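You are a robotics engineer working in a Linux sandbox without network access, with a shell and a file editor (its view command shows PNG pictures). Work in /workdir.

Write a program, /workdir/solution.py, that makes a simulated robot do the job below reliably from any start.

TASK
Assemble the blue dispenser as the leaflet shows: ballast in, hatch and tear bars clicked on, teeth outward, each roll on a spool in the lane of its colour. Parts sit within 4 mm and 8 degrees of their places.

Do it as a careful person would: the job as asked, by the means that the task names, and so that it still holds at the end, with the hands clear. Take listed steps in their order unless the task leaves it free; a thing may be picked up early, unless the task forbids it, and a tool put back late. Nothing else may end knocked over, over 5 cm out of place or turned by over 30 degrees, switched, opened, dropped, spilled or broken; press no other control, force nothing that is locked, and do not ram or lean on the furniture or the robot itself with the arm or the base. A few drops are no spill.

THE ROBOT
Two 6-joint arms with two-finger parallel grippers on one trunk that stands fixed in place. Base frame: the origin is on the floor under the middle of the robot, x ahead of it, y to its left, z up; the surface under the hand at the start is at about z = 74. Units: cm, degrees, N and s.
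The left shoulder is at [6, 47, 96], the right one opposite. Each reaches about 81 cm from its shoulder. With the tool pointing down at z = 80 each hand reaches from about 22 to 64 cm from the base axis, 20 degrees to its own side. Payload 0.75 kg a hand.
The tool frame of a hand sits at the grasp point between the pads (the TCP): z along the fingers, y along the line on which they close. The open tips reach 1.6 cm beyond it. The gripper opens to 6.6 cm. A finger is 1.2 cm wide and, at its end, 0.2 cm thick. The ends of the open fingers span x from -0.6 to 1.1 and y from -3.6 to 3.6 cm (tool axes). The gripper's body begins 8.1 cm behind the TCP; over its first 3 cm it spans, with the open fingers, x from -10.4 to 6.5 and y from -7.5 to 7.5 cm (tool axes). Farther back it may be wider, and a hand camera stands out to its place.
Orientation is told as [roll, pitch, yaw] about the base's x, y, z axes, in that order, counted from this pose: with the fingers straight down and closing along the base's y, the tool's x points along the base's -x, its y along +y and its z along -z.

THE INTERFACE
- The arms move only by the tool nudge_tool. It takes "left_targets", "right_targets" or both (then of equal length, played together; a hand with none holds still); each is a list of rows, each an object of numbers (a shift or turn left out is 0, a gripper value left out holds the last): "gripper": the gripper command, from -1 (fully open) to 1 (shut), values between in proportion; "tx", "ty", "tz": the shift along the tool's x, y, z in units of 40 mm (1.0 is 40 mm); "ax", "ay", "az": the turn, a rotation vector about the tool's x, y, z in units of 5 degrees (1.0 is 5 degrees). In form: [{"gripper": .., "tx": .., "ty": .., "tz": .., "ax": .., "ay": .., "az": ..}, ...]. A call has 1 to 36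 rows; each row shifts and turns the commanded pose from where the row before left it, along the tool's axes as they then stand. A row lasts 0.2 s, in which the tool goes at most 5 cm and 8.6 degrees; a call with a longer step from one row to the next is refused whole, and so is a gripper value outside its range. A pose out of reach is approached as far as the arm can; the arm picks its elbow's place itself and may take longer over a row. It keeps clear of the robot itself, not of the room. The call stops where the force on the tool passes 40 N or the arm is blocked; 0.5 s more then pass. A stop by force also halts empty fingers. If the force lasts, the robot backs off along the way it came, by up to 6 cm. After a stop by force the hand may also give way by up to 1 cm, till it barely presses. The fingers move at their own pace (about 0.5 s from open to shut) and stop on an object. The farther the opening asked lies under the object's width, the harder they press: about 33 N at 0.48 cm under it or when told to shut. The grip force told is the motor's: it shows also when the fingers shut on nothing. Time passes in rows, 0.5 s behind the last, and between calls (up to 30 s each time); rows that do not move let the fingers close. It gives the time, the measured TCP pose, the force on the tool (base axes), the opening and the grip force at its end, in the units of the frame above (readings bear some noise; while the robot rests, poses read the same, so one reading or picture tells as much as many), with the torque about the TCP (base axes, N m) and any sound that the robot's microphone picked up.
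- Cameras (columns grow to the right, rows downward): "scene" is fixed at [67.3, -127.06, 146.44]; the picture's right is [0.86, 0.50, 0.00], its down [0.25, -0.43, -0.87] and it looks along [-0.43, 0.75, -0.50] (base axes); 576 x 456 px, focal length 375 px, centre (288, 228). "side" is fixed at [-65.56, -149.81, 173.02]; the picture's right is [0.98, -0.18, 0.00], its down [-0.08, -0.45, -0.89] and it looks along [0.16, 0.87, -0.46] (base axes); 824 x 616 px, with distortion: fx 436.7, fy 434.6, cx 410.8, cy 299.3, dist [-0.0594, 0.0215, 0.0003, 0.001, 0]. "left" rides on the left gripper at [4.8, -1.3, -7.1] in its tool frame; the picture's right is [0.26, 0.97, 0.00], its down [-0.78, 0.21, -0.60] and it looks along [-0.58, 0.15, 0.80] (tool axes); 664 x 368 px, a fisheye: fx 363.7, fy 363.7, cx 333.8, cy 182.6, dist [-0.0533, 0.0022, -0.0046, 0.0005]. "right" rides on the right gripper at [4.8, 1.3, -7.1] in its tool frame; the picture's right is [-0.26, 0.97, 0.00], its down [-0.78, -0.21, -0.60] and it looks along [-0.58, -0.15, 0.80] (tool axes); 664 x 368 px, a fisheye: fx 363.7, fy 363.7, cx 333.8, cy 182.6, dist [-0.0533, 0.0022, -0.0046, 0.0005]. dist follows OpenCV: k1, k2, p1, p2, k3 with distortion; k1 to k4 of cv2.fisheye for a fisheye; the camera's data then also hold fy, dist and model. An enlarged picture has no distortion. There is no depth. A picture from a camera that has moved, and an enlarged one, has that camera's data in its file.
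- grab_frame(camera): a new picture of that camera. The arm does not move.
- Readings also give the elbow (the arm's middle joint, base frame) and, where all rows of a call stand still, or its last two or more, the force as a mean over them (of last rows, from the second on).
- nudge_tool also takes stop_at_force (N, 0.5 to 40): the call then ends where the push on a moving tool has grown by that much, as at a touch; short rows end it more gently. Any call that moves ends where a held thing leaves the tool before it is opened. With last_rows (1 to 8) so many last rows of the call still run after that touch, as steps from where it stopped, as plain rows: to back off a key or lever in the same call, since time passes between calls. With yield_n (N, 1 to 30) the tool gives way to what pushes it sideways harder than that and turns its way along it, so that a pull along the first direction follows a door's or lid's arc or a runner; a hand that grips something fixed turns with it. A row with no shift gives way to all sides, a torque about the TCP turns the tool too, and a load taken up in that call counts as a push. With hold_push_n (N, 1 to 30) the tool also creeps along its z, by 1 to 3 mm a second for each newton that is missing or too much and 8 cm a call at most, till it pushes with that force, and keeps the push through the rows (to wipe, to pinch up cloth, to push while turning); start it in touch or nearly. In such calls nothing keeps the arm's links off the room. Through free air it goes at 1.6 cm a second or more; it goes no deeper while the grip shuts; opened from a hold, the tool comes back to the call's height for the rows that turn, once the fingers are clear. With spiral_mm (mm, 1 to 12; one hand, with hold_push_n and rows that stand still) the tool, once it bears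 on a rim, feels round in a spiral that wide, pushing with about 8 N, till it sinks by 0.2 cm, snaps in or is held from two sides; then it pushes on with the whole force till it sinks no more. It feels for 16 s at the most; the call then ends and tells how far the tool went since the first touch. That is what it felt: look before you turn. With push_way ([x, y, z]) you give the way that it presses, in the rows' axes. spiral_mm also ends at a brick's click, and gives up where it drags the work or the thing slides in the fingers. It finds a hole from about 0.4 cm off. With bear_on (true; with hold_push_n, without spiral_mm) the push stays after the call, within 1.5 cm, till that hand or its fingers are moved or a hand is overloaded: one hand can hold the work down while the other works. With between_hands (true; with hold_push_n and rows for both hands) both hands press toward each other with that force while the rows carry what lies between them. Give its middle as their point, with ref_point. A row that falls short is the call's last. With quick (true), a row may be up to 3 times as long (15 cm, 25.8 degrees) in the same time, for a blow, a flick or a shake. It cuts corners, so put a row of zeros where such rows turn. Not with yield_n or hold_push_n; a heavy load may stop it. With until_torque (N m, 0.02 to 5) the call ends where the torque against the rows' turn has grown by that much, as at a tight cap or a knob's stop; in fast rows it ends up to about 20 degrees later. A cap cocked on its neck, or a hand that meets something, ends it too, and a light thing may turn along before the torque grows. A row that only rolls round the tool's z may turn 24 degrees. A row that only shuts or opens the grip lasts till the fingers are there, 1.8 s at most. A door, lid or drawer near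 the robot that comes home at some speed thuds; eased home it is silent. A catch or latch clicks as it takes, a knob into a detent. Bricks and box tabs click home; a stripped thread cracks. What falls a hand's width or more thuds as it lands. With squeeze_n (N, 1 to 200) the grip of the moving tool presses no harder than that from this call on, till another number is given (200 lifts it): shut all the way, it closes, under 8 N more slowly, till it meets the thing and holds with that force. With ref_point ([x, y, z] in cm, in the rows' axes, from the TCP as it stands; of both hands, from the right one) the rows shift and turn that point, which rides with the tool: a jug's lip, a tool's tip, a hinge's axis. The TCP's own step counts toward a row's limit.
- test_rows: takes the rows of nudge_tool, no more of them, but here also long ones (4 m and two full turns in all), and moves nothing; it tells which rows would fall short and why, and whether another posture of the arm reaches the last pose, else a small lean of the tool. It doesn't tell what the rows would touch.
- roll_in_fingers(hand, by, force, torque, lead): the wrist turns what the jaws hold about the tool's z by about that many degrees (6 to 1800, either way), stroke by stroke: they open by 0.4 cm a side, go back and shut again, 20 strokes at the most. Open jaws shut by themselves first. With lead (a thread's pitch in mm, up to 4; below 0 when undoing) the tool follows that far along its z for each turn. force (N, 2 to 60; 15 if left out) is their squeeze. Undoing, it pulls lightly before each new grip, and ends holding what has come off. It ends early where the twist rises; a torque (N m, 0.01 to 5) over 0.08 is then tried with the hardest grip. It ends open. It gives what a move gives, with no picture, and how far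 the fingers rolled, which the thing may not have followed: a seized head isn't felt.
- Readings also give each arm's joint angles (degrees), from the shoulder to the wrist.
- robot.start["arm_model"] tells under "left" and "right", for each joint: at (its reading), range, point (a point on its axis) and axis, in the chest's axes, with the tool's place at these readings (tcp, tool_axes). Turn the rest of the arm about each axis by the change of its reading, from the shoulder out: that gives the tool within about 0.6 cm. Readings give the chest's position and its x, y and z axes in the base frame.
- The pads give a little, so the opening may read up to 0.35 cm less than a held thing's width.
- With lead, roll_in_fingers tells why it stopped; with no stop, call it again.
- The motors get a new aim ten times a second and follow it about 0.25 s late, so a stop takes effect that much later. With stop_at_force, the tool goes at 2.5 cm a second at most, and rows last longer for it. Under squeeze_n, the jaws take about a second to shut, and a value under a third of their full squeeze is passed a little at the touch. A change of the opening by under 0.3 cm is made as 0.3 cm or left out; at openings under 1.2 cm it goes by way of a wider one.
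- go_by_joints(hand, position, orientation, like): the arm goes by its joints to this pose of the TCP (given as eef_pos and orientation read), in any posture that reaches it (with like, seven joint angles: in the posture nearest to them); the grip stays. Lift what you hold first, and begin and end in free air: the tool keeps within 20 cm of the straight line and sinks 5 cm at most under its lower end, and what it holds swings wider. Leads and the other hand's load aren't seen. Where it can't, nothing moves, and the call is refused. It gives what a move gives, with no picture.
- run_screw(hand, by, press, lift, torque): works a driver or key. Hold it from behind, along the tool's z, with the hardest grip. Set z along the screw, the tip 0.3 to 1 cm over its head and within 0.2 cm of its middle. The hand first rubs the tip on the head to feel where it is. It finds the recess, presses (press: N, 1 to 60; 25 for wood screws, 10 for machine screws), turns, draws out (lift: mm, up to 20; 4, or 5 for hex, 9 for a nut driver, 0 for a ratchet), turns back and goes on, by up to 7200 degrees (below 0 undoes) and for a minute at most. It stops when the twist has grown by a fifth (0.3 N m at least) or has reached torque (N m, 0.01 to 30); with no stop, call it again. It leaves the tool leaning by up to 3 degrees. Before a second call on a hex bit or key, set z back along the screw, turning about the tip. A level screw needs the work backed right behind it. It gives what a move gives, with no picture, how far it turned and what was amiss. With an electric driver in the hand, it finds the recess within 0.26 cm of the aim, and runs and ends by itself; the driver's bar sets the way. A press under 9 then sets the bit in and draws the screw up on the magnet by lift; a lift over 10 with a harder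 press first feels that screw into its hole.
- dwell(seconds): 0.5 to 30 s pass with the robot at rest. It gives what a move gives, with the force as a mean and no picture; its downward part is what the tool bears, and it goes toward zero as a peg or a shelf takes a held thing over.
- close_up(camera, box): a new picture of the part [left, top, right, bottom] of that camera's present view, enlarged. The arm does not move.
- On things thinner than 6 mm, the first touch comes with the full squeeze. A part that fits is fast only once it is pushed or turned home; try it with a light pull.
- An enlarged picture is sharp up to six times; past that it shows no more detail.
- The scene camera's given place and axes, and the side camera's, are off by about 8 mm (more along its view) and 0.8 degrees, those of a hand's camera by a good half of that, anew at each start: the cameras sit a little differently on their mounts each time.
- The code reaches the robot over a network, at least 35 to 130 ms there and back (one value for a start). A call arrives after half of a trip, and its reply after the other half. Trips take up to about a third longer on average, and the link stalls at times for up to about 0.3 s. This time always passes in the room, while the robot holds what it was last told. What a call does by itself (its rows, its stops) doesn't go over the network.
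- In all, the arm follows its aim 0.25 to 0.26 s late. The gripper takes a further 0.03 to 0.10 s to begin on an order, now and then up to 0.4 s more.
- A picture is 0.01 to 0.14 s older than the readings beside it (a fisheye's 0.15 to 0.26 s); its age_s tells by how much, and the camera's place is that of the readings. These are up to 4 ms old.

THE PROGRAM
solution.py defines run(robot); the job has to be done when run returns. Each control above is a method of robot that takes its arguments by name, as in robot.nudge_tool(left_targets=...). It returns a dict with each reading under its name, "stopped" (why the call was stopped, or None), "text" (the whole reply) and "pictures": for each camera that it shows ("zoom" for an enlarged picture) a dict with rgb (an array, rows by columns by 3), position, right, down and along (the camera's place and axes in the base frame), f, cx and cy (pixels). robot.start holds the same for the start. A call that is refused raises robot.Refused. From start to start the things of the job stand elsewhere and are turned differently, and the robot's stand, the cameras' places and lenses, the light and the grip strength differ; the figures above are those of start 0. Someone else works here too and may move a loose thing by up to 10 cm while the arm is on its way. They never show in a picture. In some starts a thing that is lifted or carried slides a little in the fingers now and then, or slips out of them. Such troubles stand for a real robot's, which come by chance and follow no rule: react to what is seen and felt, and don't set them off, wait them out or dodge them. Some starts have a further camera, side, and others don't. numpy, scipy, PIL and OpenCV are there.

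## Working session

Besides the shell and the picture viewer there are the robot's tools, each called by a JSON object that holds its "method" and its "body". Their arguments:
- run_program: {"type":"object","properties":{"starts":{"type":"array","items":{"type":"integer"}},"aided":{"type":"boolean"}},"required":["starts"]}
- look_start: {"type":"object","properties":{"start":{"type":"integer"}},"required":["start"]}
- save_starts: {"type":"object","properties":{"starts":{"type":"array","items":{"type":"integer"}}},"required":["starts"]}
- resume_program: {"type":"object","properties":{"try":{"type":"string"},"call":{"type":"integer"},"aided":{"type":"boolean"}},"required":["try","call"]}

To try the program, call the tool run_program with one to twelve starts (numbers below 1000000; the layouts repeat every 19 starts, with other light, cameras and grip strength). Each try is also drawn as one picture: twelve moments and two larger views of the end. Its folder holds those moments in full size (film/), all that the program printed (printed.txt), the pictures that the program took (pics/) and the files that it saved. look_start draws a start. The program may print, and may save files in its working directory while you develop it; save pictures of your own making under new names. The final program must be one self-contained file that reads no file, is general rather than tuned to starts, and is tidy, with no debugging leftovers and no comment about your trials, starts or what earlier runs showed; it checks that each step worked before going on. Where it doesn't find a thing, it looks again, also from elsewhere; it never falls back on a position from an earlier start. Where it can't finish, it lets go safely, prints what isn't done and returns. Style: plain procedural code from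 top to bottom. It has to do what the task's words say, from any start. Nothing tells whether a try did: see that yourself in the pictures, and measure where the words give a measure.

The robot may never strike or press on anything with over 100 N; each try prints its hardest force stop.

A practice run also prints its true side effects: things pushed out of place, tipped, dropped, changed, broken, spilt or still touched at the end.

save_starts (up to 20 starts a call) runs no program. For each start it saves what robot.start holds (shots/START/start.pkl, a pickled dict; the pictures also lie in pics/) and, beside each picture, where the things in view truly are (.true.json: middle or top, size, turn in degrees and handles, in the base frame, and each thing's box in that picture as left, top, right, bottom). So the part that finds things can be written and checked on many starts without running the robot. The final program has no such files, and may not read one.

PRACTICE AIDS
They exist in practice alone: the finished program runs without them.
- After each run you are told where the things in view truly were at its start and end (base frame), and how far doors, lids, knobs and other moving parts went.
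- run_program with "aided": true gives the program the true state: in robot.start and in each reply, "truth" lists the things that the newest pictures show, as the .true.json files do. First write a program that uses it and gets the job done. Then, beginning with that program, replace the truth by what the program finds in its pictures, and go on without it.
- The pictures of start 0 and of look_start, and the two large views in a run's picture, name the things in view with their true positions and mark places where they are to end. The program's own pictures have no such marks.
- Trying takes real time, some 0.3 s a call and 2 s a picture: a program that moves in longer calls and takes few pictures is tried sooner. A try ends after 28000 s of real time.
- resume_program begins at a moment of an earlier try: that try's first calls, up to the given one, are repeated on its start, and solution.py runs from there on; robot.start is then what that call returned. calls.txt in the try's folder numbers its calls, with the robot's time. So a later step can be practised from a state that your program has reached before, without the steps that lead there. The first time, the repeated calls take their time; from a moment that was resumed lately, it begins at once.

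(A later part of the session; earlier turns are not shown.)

```bash
cd /workdir && ls && wc -l src/*.py dev.py x.py && cat build.sh && cat x.py && cat src/a_core.py
```

```text
build.sh
chk.py
cp.py
dev.py
e1.txt
e2.txt
exp.py
lay.py
lay2.py
ld.py
lg.py
mkcp.py
mont.py
o1.txt
o2.txt
off1.py
off2.py
old
pfit.py
pics
pv.py
runs
shots
solution.py
src
start0
t.py
t3.py
t5.py
t6.py
t7.py
t8.py
t9.py
tc.py
tf.py
th.py
tr.sh
ts.py
ts2.py
ts3.py
ts4.py
ts5.py
v
x.py
x3.py
x4.py
x6.py
xa.py
  284 src/a_core.py
  327 src/b_edges.py
  154 src/c_room.py
  142 src/d_calib.py
   85 src/e_look.py
  176 src/f_survey.py
  250 src/g_plan.py
  210 src/h_handle.py
  154 src/i_job.py
  101 dev.py
    1 x.py
 1884 total
#!/bin/bash
# build.sh files... : sources + dev harness + experiment
cd /workdir; cat src/[a-z]_*.py "$@" > solution.py; python3 chk.py
STOP_AT_RECOVER = 1
"""Assembles the three-lane tape dispenser with two arms and their hand cameras. Units: cm, degrees, N."""
import itertools

import cv2
import numpy as np
from scipy import ndimage
from scipy.optimize import least_squares
from scipy.spatial import ConvexHull, cKDTree
from scipy.spatial.transform import Rotation

TABLE = 74.0
HANDS = ("right", "left")
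OTHER = {"right": "left", "left": "right"}
DOWN = np.diag([-1.0, 1.0, -1.0])   # tool axes with the fingers straight down
OPEN = 6.6
TIP = np.array([0.33, 0.0, 1.5])    # middle between the fingertips, in the tool frame

STATE = {}                          # the robot, its last reply, the things found
ARM = {}                            # for each hand: calibration, joints, command, load


class Trouble(Exception):
    """A step that did not work."""


# ---------------------------------------------------------------- poses

inv = np.linalg.inv
norm = np.linalg.norm


def pose(place=(0, 0, 0), axes=np.eye(3)):
    T = np.zeros(np.broadcast_shapes(np.shape(place)[:-1], np.shape(axes)[:-2]) + (4, 4))
    T[..., :3, :3], T[..., :3, 3], T[..., 3, 3] = axes, place, 1
    return T


def turn(axis, degrees):
    c, s = np.cos(np.radians(degrees)), np.sin(np.radians(degrees))
    if axis == "x":
        return np.array([[1, 0, 0], [0, c, -s], [0, s, c]])
    if axis == "y":
        return np.array([[c, 0, s], [0, 1, 0], [-s, 0, c]])
    return np.array([[c, -s, 0], [s, c, 0], [0, 0, 1]])


def apply(T, points):
    """Points, moved by one pose or by each of many."""
    return np.asarray(points, float) @ np.swapaxes(T[..., :3, :3], -1, -2) + (T[:, None, :3, 3] if T.ndim > 2 else T[:3, 3])


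def from_six(six):
    return pose(six[..., :3], Rotation.from_rotvec(np.radians(six[..., 3:])).as_matrix())


def to_six(T):
    return np.r_[T[:3, 3], Rotation.from_matrix(T[:3, :3]).as_rotvec(degrees=True)]


def lifted(T, height):
    return pose((0, 0, height)) @ T


def turned(T, degrees):
    """The pose turned about the upright line through its own origin."""
    return pose(T[:3, 3], turn("z", degrees) @ T[:3, :3])


def heading(vector):
    return np.degrees(np.arctan2(vector[1], vector[0]))


def flat(x, y, yaw, z=TABLE):
    return pose((x, y, z), turn("z", yaw))


def slid(old, new):
    """The pose old, shifted and turned as far towards new as it can go without rising or tilting."""
    return pose(np.r_[new[:2, 3], old[2, 3]], turn("z", to_six(new @ inv(old))[5]) @ old[:3, :3])


def gap(A, B):
    """Distance and angle between two poses."""
    six = to_six(inv(A) @ B)
    return norm(six[:3]), norm(six[3:])


def straight(A, B, step=1.0):
    six = to_six(inv(A) @ B)
    count = max(1, int(np.ceil(max(norm(six[:3]) / step, norm(six[3:]) / (2 * step)))))
    return [A @ from_six(six * i / count) for i in range(1, count + 1)]


# ---------------------------------------------------------------- the arms' kinematics

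SHOULDER = {"left": np.array([6.0, 47.0, 96.0]), "right": np.array([6.0, -47.0, 96.0])}
AXES = "zyyzyz"
LINKS = np.array([[0, 0, 0], [5.955, 0, 30], [0, 0, 30], [0, 0, 0], [0, 0, 19.97], [0, 0, 0]])
LINK_MASS = np.array([0, 0.79, 0.32, 0.41, 0.115, 0.55])
LINK_MIDDLE = np.array([[0, 0, 0], [2, 0, 20], [0, 0, 10.5], [0, 0, -5], [0, 0, 4.7], [-1, 0, -8]])
JOINT_MIN = np.array([-100, -60, 24, -150, 12, -170])
JOINT_MAX = np.array([100, 70, 165, 150, 121, 170])


def forward(hand, q):
    """Tool pose, the joints' places and axes, and the gravity torque on each joint."""
    R, p = np.eye(3), SHOULDER[hand]
    axes, places, middles = [], [], []
    for axis, angle, link, middle in zip(AXES, q, LINKS, LINK_MIDDLE):
        axes.append(R[:, "xyz".index(axis)])
        places.append(p)
        R = R @ turn(axis, angle)
        middles.append(p + R @ middle)
        p = p + R @ link
    axes, places = np.array(axes), np.array(places)
    mass = np.cumsum(LINK_MASS[::-1])[::-1, None]
    lever = np.cumsum((np.array(middles) * LINK_MASS[:, None])[::-1], axis=0)[::-1] - places * mass
    return pose(p, R), places, axes, 0.0981 * (axes[:, 1] * lever[:, 0] - axes[:, 0] * lever[:, 1])


def backward(hand, T):
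    """Joint angles for one tool pose or many; not numbers beyond the arm's length."""
    x, y, z = np.moveaxis(T[..., :3, 3] - LINKS[4, 2] * T[..., :3, 2] - SHOULDER[hand], -1, 0)
    out, upper, fore = np.hypot(x, y), norm(LINKS[1]), LINKS[2, 2]
    cosine = (out ** 2 + z ** 2 - upper ** 2 - fore ** 2) / (2 * upper * fore)
    bend, crank = np.arccos(np.where(np.abs(cosine) < 1, cosine, np.nan)), np.arctan2(LINKS[1, 0], LINKS[1, 2])
    swing, pitch = np.arctan2(y, x), np.arctan2(out, z) - np.arctan2(fore * np.sin(bend), upper + fore * cosine) + bend
    ahead, left, up = np.moveaxis(T[..., :3, :3], (-2, -1), (0, 1))
    radial, across = np.cos(swing) * ahead + np.sin(swing) * left, np.cos(swing) * left - np.sin(swing) * ahead
    under, along = np.cos(pitch) * radial - np.sin(pitch) * up, np.sin(pitch) * radial + np.cos(pitch) * up
    wrist = np.arctan2(across[2], under[2]), np.arccos(np.clip(along[2], -1, 1)), np.arctan2(along[1], -along[0])
    return np.degrees(np.stack([swing, pitch - bend - crank, bend + crank, *wrist], axis=-1))


def true_pose(hand, q, calibration=None):
    """Where the fingers are at these joint readings."""
    offset, flex, flange = ARM[hand]["calibration"] if calibration is None else calibration
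    return forward(hand, q + offset + flex * forward(hand, q)[3])[0] @ from_six(flange)


def joints_for(hand, T):
    """The joint readings that bring the fingers to T."""
    offset, flex, flange = ARM[hand]["calibration"]
    q = backward(hand, T @ inv(from_six(flange))) - offset
    q = q - flex * forward(hand, q)[3]
    if not np.all((q > JOINT_MIN) & (q < JOINT_MAX)):
        raise Trouble("a pose is out of the %s arm's reach" % hand)
    return q


def strain(hand, T):
    """How awkward each of these tool poses is for the arm; infinite out of reach."""
    q = backward(hand, T) - ARM[hand]["calibration"][0]
    beyond = np.maximum((-80, -40, 55, 0, 36, -110) - q, q - (80, 50, 140, 0, 106, 110)).clip(0)
    cost = np.sum((beyond / (10, 10, 14, 90, 11, 40)) ** 2, axis=-1)
    return np.where(np.all((q > JOINT_MIN + 4) & (q < JOINT_MAX - 4), axis=-1), cost, np.inf)


def tool(hand):
    return true_pose(hand, ARM[hand]["q"])


def read_pose(reply, hand):
    axes = Rotation.from_euler("xyz", reply[hand + "_orientation"], degrees=True).as_matrix() @ DOWN
    return pose(reply[hand + "_eef_pos"], axes)


def take_readings(reply):
    heard = reply.get("text", "").partition("heard:")[2].partition("\n")[0]
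    if "snap" in heard or "pop" in heard:
        STATE["snapped"] = heard.rfind("snap") > heard.rfind("pop")
    for hand in HANDS:
        q = backward(hand, read_pose(reply, hand))
        if not np.isnan(q).any():
            ARM[hand]["q"] = q
        ARM[hand]["opening"] = reply[hand + "_opening"]


def forget(thing):
    STATE["things"] = [other for other in STATE["things"] if other is not thing]


def nudge(hand, rows, **options):
    """One call of nudge_tool, after which the hands must still hold what they held; tells why it stopped."""
    reply = STATE["robot"].nudge_tool(**{hand + "_targets": rows}, **options)
    take_readings(reply)
    if reply["stopped"] or "hold_push_n" in options:
        ARM[hand]["command"], ARM[hand]["side"] = ARM[hand]["q"] + SAG, np.zeros(6)
    for arm in ARM.values():
        thing = arm["holds"]
        if thing and arm["opening"] < thing["width"] - 0.5:
            arm["holds"] = None
            forget(thing)
            raise Trouble("the %s slipped out of the fingers" % thing["kind"])
    return reply["stopped"]


# ---------------------------------------------------------------- motion against the joints' friction

SLACK = np.array([0.33, 2.4, 0.75, 0.5, 0.8, 0.5])        # dead band of each joint
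SAG = np.array([0.0, -0.6, 0.28, 0.0, -0.2, -0.05])       # middle of that band
STICK = np.array([0.06, 0.04, 0.1, 0.2, 0.12, 0.3])       # steps too small to be worth a joint's jump
BACK = np.array([0.8, 3.2, 1.4, 1.2, 1.6, 1.2])           # enough to get each joint moving the other way


def send(hand, commands, opening=None, **options):
    """Plays commanded joint angles as rows of nudge_tool; returns why it stopped, or None."""
    arm = ARM[hand]
    rows, T = [], forward(hand, arm["command"])[0]
    for command in commands:
        for target in straight(T, forward(hand, command)[0], 4.2):
            six = to_six(inv(T) @ target) / [4, 4, 4, 5, 5, 5]
            rows.append(dict(zip(("tx", "ty", "tz", "ax", "ay", "az"), six.tolist())))
            T = target
    if opening is not None:
        rows[0]["gripper"] = float(np.clip(1 - opening / 3.3, -1, 1))
    arm["command"] = commands[-1]
    for first in range(0, len(rows), 35):
        stopped = nudge(hand, rows[first:first + 35] + [{}], **options)
        if stopped:
            return stopped
    return None


def follow(hand, path, opening=None, **options):
    """Moves through joint readings, crossing each joint's dead band where it turns back."""
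    arm = ARM[hand]
    reached, lag, side = arm["q"].copy(), arm["command"] - arm["q"], arm["side"].copy()
    commands = []
    for q in path:
        moves = np.abs(q - reached) > STICK
        new_side = np.where(moves, np.sign(q - reached), side)
        lag = lag + (new_side - side) * SLACK / 2
        reached, side = np.where(moves, q, reached), new_side
        commands.append(reached + lag)
    arm["side"] = side
    return send(hand, commands, opening, **options)


def settle(hand, T, within=0.06, tries=10, point=TIP, way=(0, 0, -1)):
    """Backs off and comes in again along way until a point of the tool is that near; returns its miss."""
    arm = ARM[hand]
    goal, behind = joints_for(hand, T), joints_for(hand, pose(-0.5 * np.array(way)) @ T)
    side = np.where((np.abs(goal - behind) > 0.05) | (arm["side"] == 0), np.copysign(1, goal - behind), arm["side"])
    for attempt in range(tries + 1):
        miss = apply(T, point) - apply(tool(hand), point)
        across = norm(miss - way * np.array(miss @ way))
        left = max(across, abs(miss @ way) / 2.5, gap(tool(hand), T)[1] / 12)
        if left < within * (1 + attempt / tries) or attempt == tries:
            return left
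        aim = arm["command"] + (side - arm["side"]) * SLACK / 2 + (goal - arm["q"]) * (1 if attempt < 2 else 0.55)
        arm["side"] = side
        if send(hand, [aim - side * BACK * share for share in (1, 1, 0.5, 0.25, 0)]):
            return left


def slide(hand, T, opening=None, step=1.0, **options):
    """Moves the fingers along a straight line."""
    return follow(hand, [joints_for(hand, P) for P in straight(tool(hand), T, step)], opening, **options)


def joint_line(hand, a, b, step=3.0):
    distance, angle = gap(forward(hand, a)[0], forward(hand, b)[0])
    count = 1 + int(max(distance / step, angle / (2 * step), np.abs(b - a).max() / (2 * step)))
    return [a + (b - a) * i / count for i in range(1, count + 1)]


def grip(hand, opening, **options):
    send(hand, [ARM[hand]["command"]] * 4, opening, **options)
    return ARM[hand]["opening"]


def wiggle(hand, radius):
    """Circles the hand's aim twice on the level, as far out as radius, and back to the middle."""
    T = forward(hand, ARM[hand]["command"])[0]
    shifts = [turn("z", 45 * i) @ (radius * min(1, i / 5, (18 - i) / 3), 0, 0) for i in range(1, 19)]
    send(hand, backward(hand, pose(shifts) @ T))


def press(hand, force, rows):
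    """Lets the hand sink straight down until it bears with that force."""
    here, below = (forward(hand, joints_for(hand, lifted(tool(hand), height)))[0] for height in (0, -0.3))
    way = (inv(here) @ below)[:3, 3]
    nudge(hand, [{}] * rows, hold_push_n=force, push_way=(way / norm(way)).tolist())
```

```bash
cd /workdir && cat src/b_edges.py
```

```text
# ---------------------------------------------------------------- shapes, as convex solids with edges

def box(x0, x1, y0, y1, z0, z1):
    return [(x, y, z) for x in (x0, x1) for y in (y0, y1) for z in (z0, z1)]


def slab(x0, x1, outline):
    return [(x, y, z) for x in (x0, x1) for y, z in outline]


def loop(points):
    return [(points[i - 1], points[i]) for i in range(len(points))]


def circle(radius, z, count=48):
    return [(radius * np.cos(a), radius * np.sin(a), z) for a in np.arange(count) * 2 * np.pi / count]


def faces(solid):
    planes = ConvexHull(np.array(solid, float)).equations
    return planes[np.unique(planes.round(4), axis=0, return_index=True)[1]]


def shape(solids, lines=(), rounded=(), step=0.2):
    """Points along the edges of solids and along drawn lines; rounded solids only hide what is behind."""
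    planes = [faces(solid) for solid in solids]
    edges = [(a, b, True) for a, b in lines]
    for solid, own in zip(solids, planes):
        touching = np.abs(np.array(solid) @ own[:, :3].T + own[:, 3]) < 1e-3
        for i, j in itertools.combinations(range(len(solid)), 2):
            shared = own[touching[i] & touching[j], :3]
            if len(shared) == 2 and shared[0] @ shared[1] < 0.85:
                edges.append((solid[i], solid[j], False))
    points, ways, drawn = [], [], []
    for a, b, is_line in edges:
        a, b = np.array(a, float), np.array(b, float)
        count = max(1, int(norm(b - a) / step))
        points += [a + (b - a) * (k + 0.5) / count for k in range(count)]
        ways += [(b - a) / norm(b - a)] * count
        drawn += [is_line] * count
    points, ways = np.array(points), np.array(ways)
    u = np.cross(ways, [0.31, 0.57, 0.76])
    u /= norm(u, axis=1, keepdims=True)
    filled = np.zeros(len(points))
    for a in np.arange(24) * np.pi / 12 if solids else ():
        probe = points + 0.02 * (np.cos(a) * u + np.sin(a) * np.cross(ways, u))
        filled += np.any([(probe @ own[:, :3].T + own[:, 3]).max(1) < 0 for own in planes], axis=0)
    real = np.array(drawn) | ((np.abs(filled - 12) > 1.5) & (filled < 22))
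    return {"points": points[real], "ways": ways[real], "planes": planes + [faces(solid) for solid in rounded]}


def thinned(model, keep):
    return dict(model, points=model["points"][keep], ways=model["ways"][keep])


def hidden(planes, points, eye):
    result = np.zeros(len(points), bool)
    rays = eye - points
    for own in planes:
        outside, rate = points @ own[:, :3].T + own[:, 3] + 0.03, rays @ own[:, :3].T
        along = -outside / np.where(np.abs(rate) < 1e-9, 1e-9, rate)
        result |= np.where(rate < 0, along, 0).max(1).clip(0) < np.where(rate >= 0, along, 1).min(1).clip(None, 1)
    return result


def fingers(opening, length, margin=0.0):
    """The two wedge-shaped fingers in the tool frame."""
    return [[(TIP[0] + x, side * (opening / 2 + y), TIP[2] - back + (0 if back else margin))
             for back in (0, length)
             for x in (0.5 + 0.192 * back + margin, -0.5 - 0.363 * back - margin)
             for y in (-0.01 + 0.101 * back - margin, 0.175 + 0.443 * back + margin)] for side in (-1, 1)]


def finger_planes(opening):
    """The fingers with their round bosses, as far as they hide things."""
    bosses = [[(1.9 + x, side * (opening / 2 + y), z - 5.08) for x, z, _ in circle(0.88, 0, 12) for y in (0.95, 2.7)]
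              for side in (-1, 1)]
    return [faces(solid) for solid in fingers(opening, 8.0, 0.06) + bosses]


def body_shape():
    half, end, deck, floor, wall, notch = 8.9, 10.75, 3.79, 1.02, 1.75, 2.45
    solids = [box(-half, half, -end, end, 0, floor), box(-half, half, -end, -6.88, floor, deck),
              box(-half, half, -3.84, -2.37, floor, deck), box(-half, -5.03, -6.88, -3.84, floor, deck),
              box(5.03, half, -6.88, -3.84, floor, deck)]
    front = [(-2.37, floor), (-2.37, 4.55), (-0.7, 6.71), (1.13, 8.55), (2.67, 9.13)]
    back = [(4.85, 9.13), (6.38, 8.88), (8.94, 7.36), (end, 4.02), (end, floor)]
    lines = []
    for x in LANES:
        solids.append(slab(x - 1.79, x + 1.79, [(-end, deck), (-10.46, 6.99), (-8.58, 6.99), (-7.99, deck)]))
        solids.append(box(x - 1.07, x + 1.07, -9.8, -9.25, 6.99, 7.55))
        for a, b in ((x - wall, x - notch), (x + wall, x + notch)):
            solids.append(slab(a, b, front + [(3.3, 8.1), (3.3, floor)]))
            solids.append(slab(a, b, back + [(4.23, floor), (4.23, 8.1)]))
            solids.append(box(a, b, 3.3, 4.23, floor, 6.52))
        lines += loop([(x - 1.51, -3.19, deck), (x + 1.51, -3.19, deck), (x + 1.51, -2.45, deck), (x - 1.51, -2.45, deck)])
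        lines += loop([(x - 1.63, -end, 0.95), (x + 1.63, -end, 0.95), (x + 1.63, -end, 2.8), (x - 1.63, -end, 2.8)])
    borders = [-half] + [x + side * notch for x in LANES for side in (-1, 1)] + [half]
    solids += [slab(a, b, front + back) for a, b in zip(borders[::2], borders[1::2])]
    return shape(solids, lines)


def tube(inner, outer, z0, z1, count=16):
    rims = [circle(radius, z, count) for radius in (inner / np.cos(np.pi / count), outer) for z in (z0, z1)]
    return [[rim[i - 1] for rim in rims] + [rim[i] for rim in rims] for i in range(count)]


def round_shape(circles, rounded, drums):
    """Circles (radius, height) on both faces of a thing that is alike either way up; drums show an outline."""
    rims = [np.array(circle(radius, side * z, int(16 + 40 * radius))) for radius, z in circles for side in (-1, 1)]
    points = np.vstack(rims)
    ways = np.cross([0, 0, 1], points)
    return dict(points=points, ways=ways / norm(ways, axis=1, keepdims=True), drums=drums,
                planes=[faces(solid) for solid in rounded])


def bar_shape():
    teeth = [(0.1505 * (i - 11), -1.395 if i % 2 else -1.245, 1.11) for i in range(23)]
    block = box(-1.695, 1.695, -0.785, 0.785, 0, 1.11)
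    model = shape([block, box(-1.695, 1.695, -1.23, -0.785, 0.91, 1.11)], list(zip(teeth, teeth[1:])), step=0.1)
    return dict(thinned(model, np.abs(model["points"][:, 1] + 1.23) > 1e-3),
                from_afar=shape([block, box(-1.695, 1.695, -1.32, -0.785, 0.91, 1.11)], step=0.15))


def board_shape():
    rims = [line for y in HOLES for line in loop(np.add(circle(0.45, 1.2, 24), (0, y, 0)))]
    return shape([box(-3.6, 3.6, -14, 14, 0, 1.2)], rims, step=0.3)


LANES = (-5.61, 0.0, 5.61)
HOLES = (-10.0, 0.0, 10.0)
ROLL_EDGES, ROLL_WALL = [(5.41, 1.5), (4.06, 1.5), (3.82, 1.5)], tube(3.82, 5.41, -1.5, 1.5)
SPOOL_EDGES = [(3.59, 1.5), (3.3, 1.5), (3.3, 0.2), (0.8, 0.2), (0.8, 1.5), (0.32, 2.2)]
SPOOL_CORE = [circle(radius, -z, 16) + circle(radius, z, 16) for radius, z in ((3.5, 0.2), (0.8, 1.5), (0.4, 2.1))]
STUBS = [(0.4, -2.1, -1.6), (0.4, 1.6, 2.1)]
MODELS = {"body": body_shape(), "bar": bar_shape(),
          "ballast": shape([box(-4.885, 4.885, -1.385, 1.385, 0, 1.18), box(-2.48, 2.48, -0.585, 0.585, 1.18, 2.08)]),
          "hatch": shape([box(-4.88, 4.88, -1.43, 1.43, 0, 0.45), box(-5.37, 5.37, -1.865, 1.865, 0.45, 0.73),
                          box(-2.125, 2.125, -0.575, 0.575, 0.73, 1.8)]),
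          "board": board_shape(),
          "roll": round_shape(ROLL_EDGES, ROLL_WALL, [(5.41, -1.4, 1.4)]),
          "spool": round_shape(SPOOL_EDGES + [(3.75, 1.34)], tube(3.3, 3.62, -1.5, 1.5) + SPOOL_CORE
                               + tube(3.5, 3.75, -1.3, 1.3, 12), [(3.75, -1.2, 1.2)] + STUBS),
          "reel": round_shape(ROLL_EDGES + SPOOL_EDGES, tube(3.3, 5.41, -1.5, 1.5) + SPOOL_CORE,
                              [(5.41, -1.4, 1.4)] + STUBS)}


# ---------------------------------------------------------------- pictures, and fitting shapes to them

def project(picture, points):
    """Pixels of points given in the camera's axes."""
    x, y, z = np.moveaxis(points, -1, 0)
    if picture.get("model") == "fisheye":
        radius = np.hypot(x, y) + 1e-9
        angle = np.arctan2(radius, z)
        scale = angle * np.polyval([*picture["dist"][::-1], 1], angle * angle) / radius
    else:
        scale = 1 / np.maximum(z, 1e-3)
    return np.stack([picture["cx"] + picture["f"] * scale * x, picture["cy"] + picture.get("fy", picture["f"]) * scale * y], -1)


def prepared(hand, picture):
    """Adds what the fits need: the camera's true pose, a smoothed copy, and what stands before the lens."""
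    arm = ARM[hand]
    return dict(picture, hand=hand, q=arm["q"], camera=tool(hand) @ arm["mount"], maps={},
                smooth=cv2.GaussianBlur(np.sqrt(picture["rgb"].astype(np.float32) + 10), (0, 0), 0.8),
                screens=[(arm["mount"], finger_planes(arm["opening"]))])


def wide_view(hand):
    return prepared(hand, STATE["robot"].grab_frame(camera=hand)["pictures"][hand])


def close_view(hand, points, margin=15):
    """An enlarged picture that takes in these points of the room."""
    lens = ARM[hand]["lens"]
    width, height = lens["size"]
    pixels = project(lens, apply(inv(tool(hand) @ ARM[hand]["mount"]), np.atleast_2d(points)))
    low, high = pixels.min(0).clip(0, (width, height)), pixels.max(0).clip(0, (width, height))
    half = int(np.clip((high - low).max() / 2 + margin, 40, height / 2))
    u, v = ((low + high) / 2).clip(half, (width - half, height - half)).astype(int).tolist()
    reply = STATE["robot"].close_up(camera=hand, box=[u - half, v - half, u + half, v + half])
    return prepared(hand, reply["pictures"]["zoom"])


def in_sight(picture, points):
    """Which points (camera axes) lie in the picture with nothing before them."""
    height, width = picture["rgb"].shape[:2]
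    pixels = project(picture, points)
    seen = (points[:, 2] > 1) & np.all((pixels > 3) & (pixels < (width - 4, height - 4)), axis=1)
    for frame, planes in picture["screens"]:
        seen[seen] = ~hidden(planes, apply(frame, points[seen]), frame[:3, 3])
    return seen


def visible(model, picture, T):
    """The edge points that show in the picture, spread evenly over it."""
    eye = inv(T)[:3, 3]
    if picture["f"] / norm(eye) < 20:
        model = model.get("from_afar", model)
    for radius, z0, z1 in model.get("drums", ()):
        if norm(eye[:2]) > radius + 0.5:
            spread = np.degrees(np.arccos(radius / norm(eye[:2])))
            sides = [turn("z", heading(eye) + side * spread) @ (radius, 0, z)
                     for side in (-1, 1) for z in np.arange(z0, z1, 0.1)]
            model = dict(model, points=np.vstack([model["points"], sides]),
                         ways=np.vstack([model["ways"], [(0, 0, 1)] * len(sides)]))
    seen = in_sight(picture, apply(T, model["points"]))
    seen[seen] = ~hidden(model["planes"], model["points"][seen], eye)
    model = thinned(model, seen)
    if not seen.any():
        return model
    pixels = project(picture, apply(T, model["points"]))
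    spacing = np.clip(np.ptp(pixels, axis=0).max() / 70, 1, 7)
    return thinned(model, np.unique((pixels // spacing) @ (1, 1e4), return_index=True)[1])


def edge_pixels(model, picture, T):
    pixels = project(picture, apply(T, model["points"]))
    along = project(picture, apply(T, model["points"] + 0.01 * model["ways"])) - pixels
    return pixels, along / (norm(along, axis=-1, keepdims=True) + 1e-9)


def nearest_edges(model, picture, T, reach):
    """For each model point the image edge beside it: its pixel, its normal and its strength."""
    pixels, along = edge_pixels(model, picture, T)
    normal, steps = np.c_[-along[:, 1], along[:, 0]], np.arange(-reach - 2, reach + 3)
    profile = 0
    for shift in range(-2, 3):
        at = ((pixels + shift * along)[:, None] + steps[None, :, None] * normal[:, None]).astype(np.float32)
        profile = profile + cv2.remap(picture["smooth"], at[..., 0], at[..., 1], cv2.INTER_LINEAR,
                                      borderMode=cv2.BORDER_REPLICATE) / 5
    slope = norm(profile[:, 2:] - profile[:, :-2], axis=2)
    before, here, after = slope[:, :-2], slope[:, 1:-1], slope[:, 2:]
    strength = np.where((here >= before) & (here > after) & (here > 0.15), np.minimum(here / 0.8, 1), 0)
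    offset = steps[2:-2] + (0.5 * (before - after) / np.minimum(before - 2 * here + after, -1e-6)).clip(-1, 1)
    best = np.arange(len(pixels)), (strength * np.exp(-0.5 * (steps[2:-2] / (0.6 * reach)) ** 2)).argmax(1)
    return pixels + normal * offset[best][:, None], normal, strength[best]


def fit(model, picture, T, spread, reaches=(12, 9, 7, 5, 4, 3, 3), frame=None, six=np.zeros(6)):
    """Draws the pose T (camera axes) onto the picture's edges. It may go by about spread along and about
    the axes of a frame, beginning at six. Returns the share of edge points that match, and the pose."""
    frame = T if frame is None else frame
    within, prior = inv(frame) @ T, np.diag(4 / np.square(spread))
    for reach in reaches:
        seen = visible(model, picture, frame @ from_six(six) @ within)
        if len(seen["points"]) < 12:
            return 0.0, T
        found, normal, strength = nearest_edges(seen, picture, frame @ from_six(six) @ within, reach)

        def misses(at):
            return ((found - project(picture, apply(frame @ from_six(at) @ within, seen["points"]))) * normal).sum(-1)

        for _ in range(3):
            miss, *nudged = misses(six + 1e-3 * np.eye(7, 6, -1))
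            slopes, weight = (miss - nudged).T / 1e-3, strength / (1 + (miss / (0.25 * reach)) ** 2) ** 2
            six = six + np.linalg.solve(slopes.T @ (slopes * weight[:, None]) + prior,
                                        slopes.T @ (weight * miss) - prior @ six)
    return np.mean(strength * (np.abs(misses(six)) < 0.4 * reaches[-1])), frame @ from_six(six) @ within


def edge_maps(picture, shrink):
    """How strongly an edge of each of eight directions passes through each pixel of a shrunk picture."""
    if shrink not in picture["maps"]:
        small = cv2.resize(picture["smooth"], None, fx=1 / shrink, fy=1 / shrink, interpolation=cv2.INTER_AREA)
        gx, gy = cv2.Sobel(small, cv2.CV_32F, 1, 0) / 4, cv2.Sobel(small, cv2.CV_32F, 0, 1) / 4
        maps = []
        for angle in np.arange(8, dtype=np.float32) * np.float32(np.pi / 8):
            across = norm(gx * np.cos(angle) + gy * np.sin(angle), axis=2)
            along = norm(gy * np.cos(angle) - gx * np.sin(angle), axis=2)
            edge = np.clip(across - 1.5 * along - 0.1, 0, 0.6) / 0.6
            maps.append(cv2.GaussianBlur(edge, (0, 0), 1.2) - cv2.GaussianBlur(edge, (0, 0), 6))
        picture["maps"][shrink] = np.array(maps)
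    return picture["maps"][shrink]


def directions(along):
    return np.round(np.arctan2(along[..., 0], -along[..., 1]) / (np.pi / 8)).astype(int) % 8


def search(model, picture, guesses, reach, shrink=3):
    """Shifts each guess across the picture by up to reach pixels; returns them, best match first."""
    reach = max(1, int(reach / shrink))
    maps = np.pad(edge_maps(picture, shrink), ((0, 0), (reach + 1,) * 2, (reach + 1,) * 2))
    sample = thinned(model, np.random.default_rng(0).permutation(len(model["points"]))[:750])
    results = []
    for T in guesses:
        seen = visible(sample, picture, T)
        if len(seen["points"]) < 12:
            continue
        pixels, along = edge_pixels(seen, picture, T)
        bins, corners = directions(along), np.round((pixels + 0.5) / shrink + 0.5).astype(int)
        score = sum(maps[b, v:v + 2 * reach + 1, u:u + 2 * reach + 1] for b, (u, v) in zip(bins, corners))
        dv, du = (np.array(np.unravel_index(score.argmax(), score.shape)) - reach) * shrink
        middle = apply(T, seen["points"]).mean(0)
        shift = np.array([du, dv, 0]) * middle[2] / picture["f"]
        results.append((score.max() / (len(bins) + 20), pose(shift) @ T))
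    return [T for _, T in sorted(results, key=lambda result: -result[0])]



def explore(model, picture, T, spread, frame):
    """Scatters poses round T and lets the best ones climb on to the picture's edges.
    Returns their shifts and turns in the frame, best match first."""
    random, seen = STATE["random"], visible(model, picture, T)
    if len(seen["points"]) < 12:
        return np.zeros((1, 6))
    seen = thinned(seen, random.permutation(len(seen["points"]))[:130])
    size = np.ptp(project(picture, apply(T, seen["points"])), axis=0).max()

    def scores(sixes, coarseness):
        shrink = int(np.clip(coarseness * size / 500, 1, coarseness))
        maps = edge_maps(picture, shrink)
        pixels, along = edge_pixels(seen, picture, frame @ from_six(sixes.reshape(-1, 6)) @ inv(frame) @ T)
        at = (pixels / shrink).astype(int)
        u, v = np.moveaxis(at.clip(0, np.array(maps.shape[:0:-1]) - 1), -1, 0)
        return (maps[directions(along), v, u] * (u == at[..., 0]) * (v == at[..., 1])).sum(1).reshape(sixes.shape[:-1])

    sixes = random.normal(size=(1500, 6)) * spread * random.uniform(0, 1.6, (1500, 1))
    sixes = sixes[np.argsort(-scores(sixes, 10))]
    for keep, coarseness, step in ((20, 10, 0.3), (16, 6, 0.2), (12, 6, 0.12), (8, 3, 0.08), (6, 3, 0.04)):
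        tries = sixes[:keep, None] + random.normal(size=(keep, 50, 6)) * spread * step * np.linspace(0, 1.3, 50)[:, None]
        marks = scores(tries, coarseness)
        sixes = tries[np.arange(keep), marks.argmax(1)][np.argsort(-marks.max(1))]
    return sixes
```

```bash
cd /workdir && cat src/c_room.py src/d_calib.py
```

```text
# ---------------------------------------------------------------- what stands on the table, and ways round it

CELL, CORNER, GRID = 0.5, np.array([0.0, -95.0]), (230, 360)
PLAN = CORNER + CELL * np.moveaxis(np.indices(GRID), 0, -1)     # the place of each cell
BULK = {"body": [(8.9, -10.75, -2.3, 3.8), (7.5, -10.75, -8.0, 8.2), (8.9, -2.4, -0.7, 6.8), (8.9, -0.7, 9.0, 9.2),
                 (8.9, 9.0, 10.75, 7.4)],
        "ballast": [(4.9, -1.4, 1.4, 2.1)], "hatch": [(5.4, -1.9, 1.9, 1.8)], "bar": [(1.7, -1.0, 1.0, 1.1)],
        "board": [(3.6, -14.0, 14.0, 1.2)]}
ROUND = {"roll": (5.4, 1.5), "spool": (3.75, 1.5), "reel": (5.4, 1.5)}


def lattice(x0, x1, y0, y1, z0, z1, step=2.0):
    sides = [np.linspace(a, b, 1 + int(np.ceil((b - a) / step))) for a, b in ((x0, x1), (y0, y1), (z0, z1))]
    return [p for p in itertools.product(*sides) if any(v in (side[0], side[-1]) for v, side in zip(p, sides))]


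GRIPPER = np.array(lattice(-2.2, 2.4, -7.2, 7.2, -10.2, -7.8) + lattice(3.5, 6.4, -2.6, 2.6, -9.2, -6.6)
                   + lattice(-10.5, -5, -2.2, 2.2, -13.3, -8.9) + lattice(-2.6, 2.6, -2.4, 2.4, -21, -11, 2.6))


def cells(points):
    return np.clip(np.round((np.asarray(points)[..., :2] - CORNER) / CELL).astype(int), 0, np.array(GRID) - 1)


def hulls(thing):
    """Corner points of the blocks that a thing fills, in its own frame."""
    if thing["kind"] in ROUND:
        drums = [ROUND[thing["kind"]]] + [(0.4, 2.2)] * (thing["kind"] != "roll")
        return [circle(radius, -half, 16) + circle(radius, half, 16) for radius, half in drums]
    return [box(-half, half, y0, y1, 0, top) for half, y0, y1, top in BULK[thing["kind"]]]


def where(thing):
    return tool(thing["hand"]) @ thing["in_hand"] if thing.get("hand") else thing["T"]


def outline(thing):
    return np.vstack([apply(where(thing), corners) for corners in hulls(thing)])


def known(*kinds):
    return [thing for thing in STATE["things"] if thing["kind"] in kinds]


def standing(*without):
    """The things that no hand holds, but for these."""
    return [thing for thing in STATE["things"] if not thing.get("hand") and not any(thing is other for other in without)]


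def footprint(points):
    return cv2.fillConvexPoly(np.zeros(GRID, np.uint8), cv2.convexHull(cells(points)[:, ::-1].astype(np.int32)), 1) > 0


def widened(image, margin):
    size = 2 * int(round(margin / CELL)) + 1
    return cv2.dilate(image.astype(np.float32), cv2.getStructuringElement(cv2.MORPH_ELLIPSE, (size, size))).astype(image.dtype)


def heights(margin, things=None):
    """How high the room is filled over each cell of the table, widened by a margin."""
    result = STATE["clutter"]
    for thing in standing() if things is None else things:
        for corners in hulls(thing):
            points = apply(thing["T"], corners)
            result = np.maximum(result, footprint(points) * points[:, 2].max())
    return widened(result, margin)


def hand_points(opening, load=None):
    """Points over the gripper, the fingers and a held thing, in the tool frame."""
    corners = np.array(fingers(opening, 1.0)).reshape(2, 2, 4, 3)
    rims = np.concatenate([corners, (corners[:, :, [0, 1]] + corners[:, :, [2, 3]]) / 2], axis=2)
    points = [GRIPPER] + [(rims[:, 0] + back * (rims[:, 1] - rims[:, 0])).reshape(-1, 3)
                          for back in (0, 0.4, 0.8, 1.3, 1.9, 2.6, 3.4, 4.2, 5, 6, 7, 8)]
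    if load is not None:
        points += [apply(load["in_hand"], corners) for corners in hulls(load)]
    return np.vstack(points)


def arm_points(hand, q, points):
    """The hand's points in the room, and those of the forearm's underside."""
    offset = ARM[hand]["calibration"][0]
    T, places = forward(hand, q + offset)[:2]
    forearm = np.linspace(places[2], places[4], 8)
    return np.vstack([apply(T, points), forearm - (0, 0, 4), forearm + (0, 0, 2)])


def headroom(points, ground):
    return (points[:, 2] - ground[tuple(cells(points).T)]).min()


def route(hand, start, goal, opening):
    """Joint readings from start to goal that keep clear of the room and the other arm, or None."""
    own = hand_points(opening, ARM[hand]["holds"])
    other = ARM[OTHER[hand]]
    neighbour = cKDTree(arm_points(OTHER[hand], other["q"], hand_points(other["opening"], other["holds"])))
    ground = heights(2.0)

    def room(q):
        points = arm_points(hand, q, own)
        return min(headroom(points, ground), neighbour.query(points, distance_upper_bound=9)[0].min() - 2)

    def rising(q):
        """The way straight up from q until the hand is over everything near it."""
        T, path = true_pose(hand, q), [q]
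        while headroom(arm_points(hand, path[-1], own), ground) < 2.5 and len(path) < 12 \
                and strain(hand, lifted(T, len(path))) < np.inf:
            path.append(joints_for(hand, lifted(T, len(path))))
        return path

    def raised(q, height):
        T = true_pose(hand, q)
        inward = np.r_[(SHOULDER[hand] - T[:3, 3])[:2], 0]
        options = [pose(inward / norm(inward) * pull + (0, 0, height)) @ T for pull in (0, 1, 2, 3.5, 6, 9)]
        return next((joints_for(hand, option) for option in options if strain(hand, option) < np.inf), q)

    leaving, arriving = rising(start), rising(goal)[::-1]
    start, goal = leaving[-1], arriving[0]
    first, last = room(start) - 0.3, room(goal) - 0.3
    ways = [[]] + [[raised(start, up), raised(goal, over)] for up, over in ((3, 3), (7, 7), (12, 4), (4, 12), (13, 13), (19, 19))]
    for lean, height in itertools.product(((0, 80), (-20, 95), (10, 60)), (6, 12)):
        ways.append([raised(start, height)] + [np.r_[q[0], lean, q[3], 90, q[5]] for q in (start, goal)] + [raised(goal, height)])
    best = (-1.5, None)
    for way in ways:
        stops = [start] + way + [goal]
        path = [q for a, b in zip(stops, stops[1:]) for q in joint_line(hand, a, b)]
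        spare = min(room(q) - min(3.5, first + np.abs(q - start).max() / 8, last + np.abs(q - goal).max() / 8) for q in path)
        if spare > best[0] + 0.1:
            best = (spare, leaving[1:] + path + arriving)
        if spare > -0.2:
            break
    return best[1]


def travel(hand, T, opening=None):
    """Brings the fingers to T through free air."""
    arm, goal = ARM[hand], joints_for(hand, T)
    for _ in range(3):
        path = route(hand, arm["q"], goal, max(arm["opening"], opening or 0))
        if path is None:
            raise Trouble("there is no free way for the %s arm" % hand)
        far = np.abs(path[-1] - path[max(0, len(path) - 5)]) > 1
        if not follow(hand, path, opening):
            arm["command"] = np.where(far, arm["q"] + SAG + arm["side"] * SLACK / 2, arm["command"])
            return
    raise Trouble("the %s arm is held up on its way" % hand)


def park(hand):
    T = pose((29, np.sign(SHOULDER[hand][1]) * 42, 98), DOWN)
    if gap(tool(hand), T)[0] > 5:
        travel(hand, T)


# ---------------------------------------------------------------- the hand cameras and the joints' offsets

FLEX = np.array([0, 0, 0, 0.5, 0.35, 0])     # degrees per N m of gravity torque
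FREE = (5, 5, 5, 10, 10, 10)


def wake_up(robot):
    """Reads the start and finds each camera's place on its hand from the fingers in its picture."""
    STATE.clear()
    STATE.update(robot=robot, things=[], sightings=[], snapped=False, random=np.random.default_rng(0), tabletop=np.zeros(GRID, bool),
                 clutter=TABLE + np.where(PLAN[..., 0] < 60, 10.0, 27.0))
    for hand in HANDS:
        ARM[hand] = dict(calibration=np.array([np.zeros(6), FLEX, np.zeros(6)]), holds=None)
    take_readings(robot.start)
    for hand in HANDS:
        arm, lens = ARM[hand], robot.start["pictures"][hand]
        arm["command"], arm["side"] = arm["q"].copy(), np.zeros(6)
        camera = pose(lens["position"], np.array([lens["right"], lens["down"], lens["along"]]).T)
        arm["mount"] = from_six(to_six(inv(read_pose(robot.start, hand)) @ camera))
        arm["lens"] = dict(lens, rgb=None, size=lens["rgb"].shape[1::-1])
        find_fingers(hand, lens)


def find_fingers(hand, lens):
    arm = ARM[hand]
    picture = dict(prepared(hand, lens), screens=[])
    model = shape(fingers(arm["opening"], 3.6), step=0.08)
    model = thinned(model, model["points"][:, 2] > -1.9)
    guesses = [pose((0, 0, depth)) @ inv(arm["mount"]) for depth in np.arange(-1.5, 1.6, 0.3)]
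    fits = [fit(model, picture, T, (5, 5, 5, 0.25, 0.25, 0.25)) for T in search(model, picture, guesses, 50, 2)[:3]]
    quality, T = max(fits, key=lambda result: result[0])
    if quality > 0.5:
        arm["mount"] = inv(T)
    return quality


def sight_body(picture, guesses):
    """Looks for the body near these poses of the room and notes the sighting; gives its pose in the room, or None."""
    camera = true_pose(picture["hand"], picture["q"]) @ ARM[picture["hand"]]["mount"]
    for guess in search(MODELS["body"], picture, inv(camera) @ np.array(guesses), 130, 5)[:4]:
        for reaches in ((16, 14, 10, 10), (10, 7, 7, 5, 5, 3, 3)):
            quality, guess = fit(MODELS["body"], picture, guess, FREE, reaches)
        if quality > 0.68:
            STATE["sightings"].append((picture["hand"], picture["q"], guess))
            return camera @ guess
    return None


def calibrate(body):
    """Fits both arms' joint offsets and the body's place to all sightings of the body."""
    prior = np.array([np.zeros(6), FLEX, np.zeros(6)])
    spread = np.array([[1.5, 0.5, 0.5, 4, 2.5, 4], [0, 0.02, 0.08, 0.25, 0.2, 0], [0.05, 0.05, 0.08, 0.2, 0.2, 0]])

    def unpack(x):
        return body["T"] @ flat(*x[:3], z=0), dict(zip(HANDS, prior + spread * x[3:].reshape(2, 3, 6)))

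    def misses(x):
        place, calibration = unpack(x)
        rows = [to_six(inv(true_pose(hand, q, calibration[hand])) @ place @ inv(ARM[hand]["mount"] @ T))
                for hand, q, T in STATE["sightings"]]
        return np.r_[np.ravel(np.array(rows) / [0.04, 0.04, 0.04, 0.12, 0.12, 0.12]), x[3:]]

    result = least_squares(misses, np.zeros(39), max_nfev=5)
    result = least_squares(misses, result.x, loss="cauchy", f_scale=3, max_nfev=6)
    body["T"], calibration = unpack(result.x)
    for hand in HANDS:
        ARM[hand]["calibration"] = calibration[hand]


def on_plan(picture, image, height):
    """An image as it lies over the table's cells at that height, and which cells it shows."""
    points = apply(inv(picture["camera"]), np.dstack([PLAN, np.full(GRID, height)]).reshape(-1, 3))
    at = project(picture, points).astype(np.float32).reshape(*GRID, 2)
    return cv2.remap(image, at[..., 0], at[..., 1], cv2.INTER_LINEAR), in_sight(picture, points).reshape(GRID)


def viewpoints(hand, point, distance, slant=0, fuss=1.0):
    """Yields tool poses from which the hand's camera has a free view of a point, the easiest first."""
    arm, ground = ARM[hand], heights(2.5)
    angles = STATE["random"].uniform((-180, 0, -180), (180, 60, 180), (4000, 3))
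    axes = Rotation.from_euler("ZYZ", angles, degrees=True).as_matrix() @ DOWN
    rays = axes @ arm["mount"][:3, :3] @ (0, -0.15, 0.99)
    poses = pose(np.asarray(point) - distance * rays - axes @ arm["mount"][:3, 3], axes)
    effort = np.nan_to_num(norm(backward(hand, poses) - arm["q"], axis=1)) / 120
    costs = strain(hand, poses) + fuss * (effort + ((np.degrees(np.arccos(-rays[:, 2].clip(-1, 1))) - slant) / 12) ** 2)
    own, walls = hand_points(arm["opening"], arm["holds"]), heights(0.0)
    for i in np.argsort(costs)[:np.sum(costs < 25)]:
        line = point - np.linspace(0.4, 1, 12)[:, None] * distance * rays[i]
        if headroom(apply(poses[i], own), ground) > 3.5 and headroom(line, walls) > 0:
            yield poses[i]


def go_and_see(hand, point, distance, slant=0):
    """Points the hand's camera at a point; tells whether it could."""
    park(OTHER[hand])
    for T in itertools.islice(viewpoints(hand, point, distance, slant), 12):
        if route(hand, ARM[hand]["q"], joints_for(hand, T), ARM[hand]["opening"]):
            travel(hand, T)
            return True
    return False


def find_body():
    """Looks over the table for a large blue thing, then closely for its turn."""
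    for x, y in ((48, -4), (50, -26), (48, 16), (38, -12), (62, -12), (62, 8), (48, -42)):
        hand = "right" if y < 0 else "left"
        if not go_and_see(hand, (x, y, TABLE), 42):
            continue
        picture = wide_view(hand)
        rgb, shown = on_plan(picture, picture["rgb"].astype(np.float32), TABLE + 5)
        blue = ndimage.gaussian_filter(shown * (rgb[..., 2] > 1.4 * rgb[..., 0] + 8).astype(float), 6 / CELL)
        middle = np.r_[PLAN[np.unravel_index(blue.argmax(), GRID)], TABLE + 4]
        if blue.max() > 0.3 and go_and_see(hand, middle, 32, 20):
            picture = close_view(hand, middle + box(-13, 13, -13, 13, -4, 4))
            T = sight_body(picture, [flat(*middle[:2], yaw) for yaw in range(0, 360, 4)])
            if T is not None:
                return dict(kind="body", T=flat(*apply(T, (0, 0, 4))[:2], heading(T[:3, 0]), TABLE + 0.13))
    raise Trouble("the dispenser was not found")


def learn_arms(body):
    """Sights the body from unlike postures of both arms, and fits the joints' offsets to what was seen."""
    pictures = []
    for hand in HANDS:
        park(OTHER[hand])
        middle = apply(body["T"], (0, 0, 4))
        poses = [T for far in (23, 27, 31) for T in itertools.islice(viewpoints(hand, middle, far, 25, 0.1), 120)]
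        joints = backward(hand, np.array(poses)) / (8, 15, 20, 25, 12, 50)
        chosen = [0]
        while len(chosen) < 7:
            chosen.append(norm(joints[:, None] - joints[chosen], axis=2).min(1).argmax())
        for i in sorted(chosen, key=lambda i: joints[i, 5]):
            if route(hand, ARM[hand]["q"], joints_for(hand, poses[i]), OPEN):
                travel(hand, poses[i])
                pictures.append(close_view(hand, outline(body)))
    for turns in (range(-12, 13, 3), range(-21, 22, 3), range(-4, 5, 2)):
        guesses = [body["T"] @ flat(0, 0, yaw, z) for yaw in turns for z in (-1, 1)]
        pictures = [picture for picture in pictures if sight_body(picture, guesses) is None]
        calibrate(body)
    if min(sum(sighting[0] == hand for sighting in STATE["sightings"]) for hand in HANDS) < 4:
        raise Trouble("the dispenser could not be seen well enough")
```

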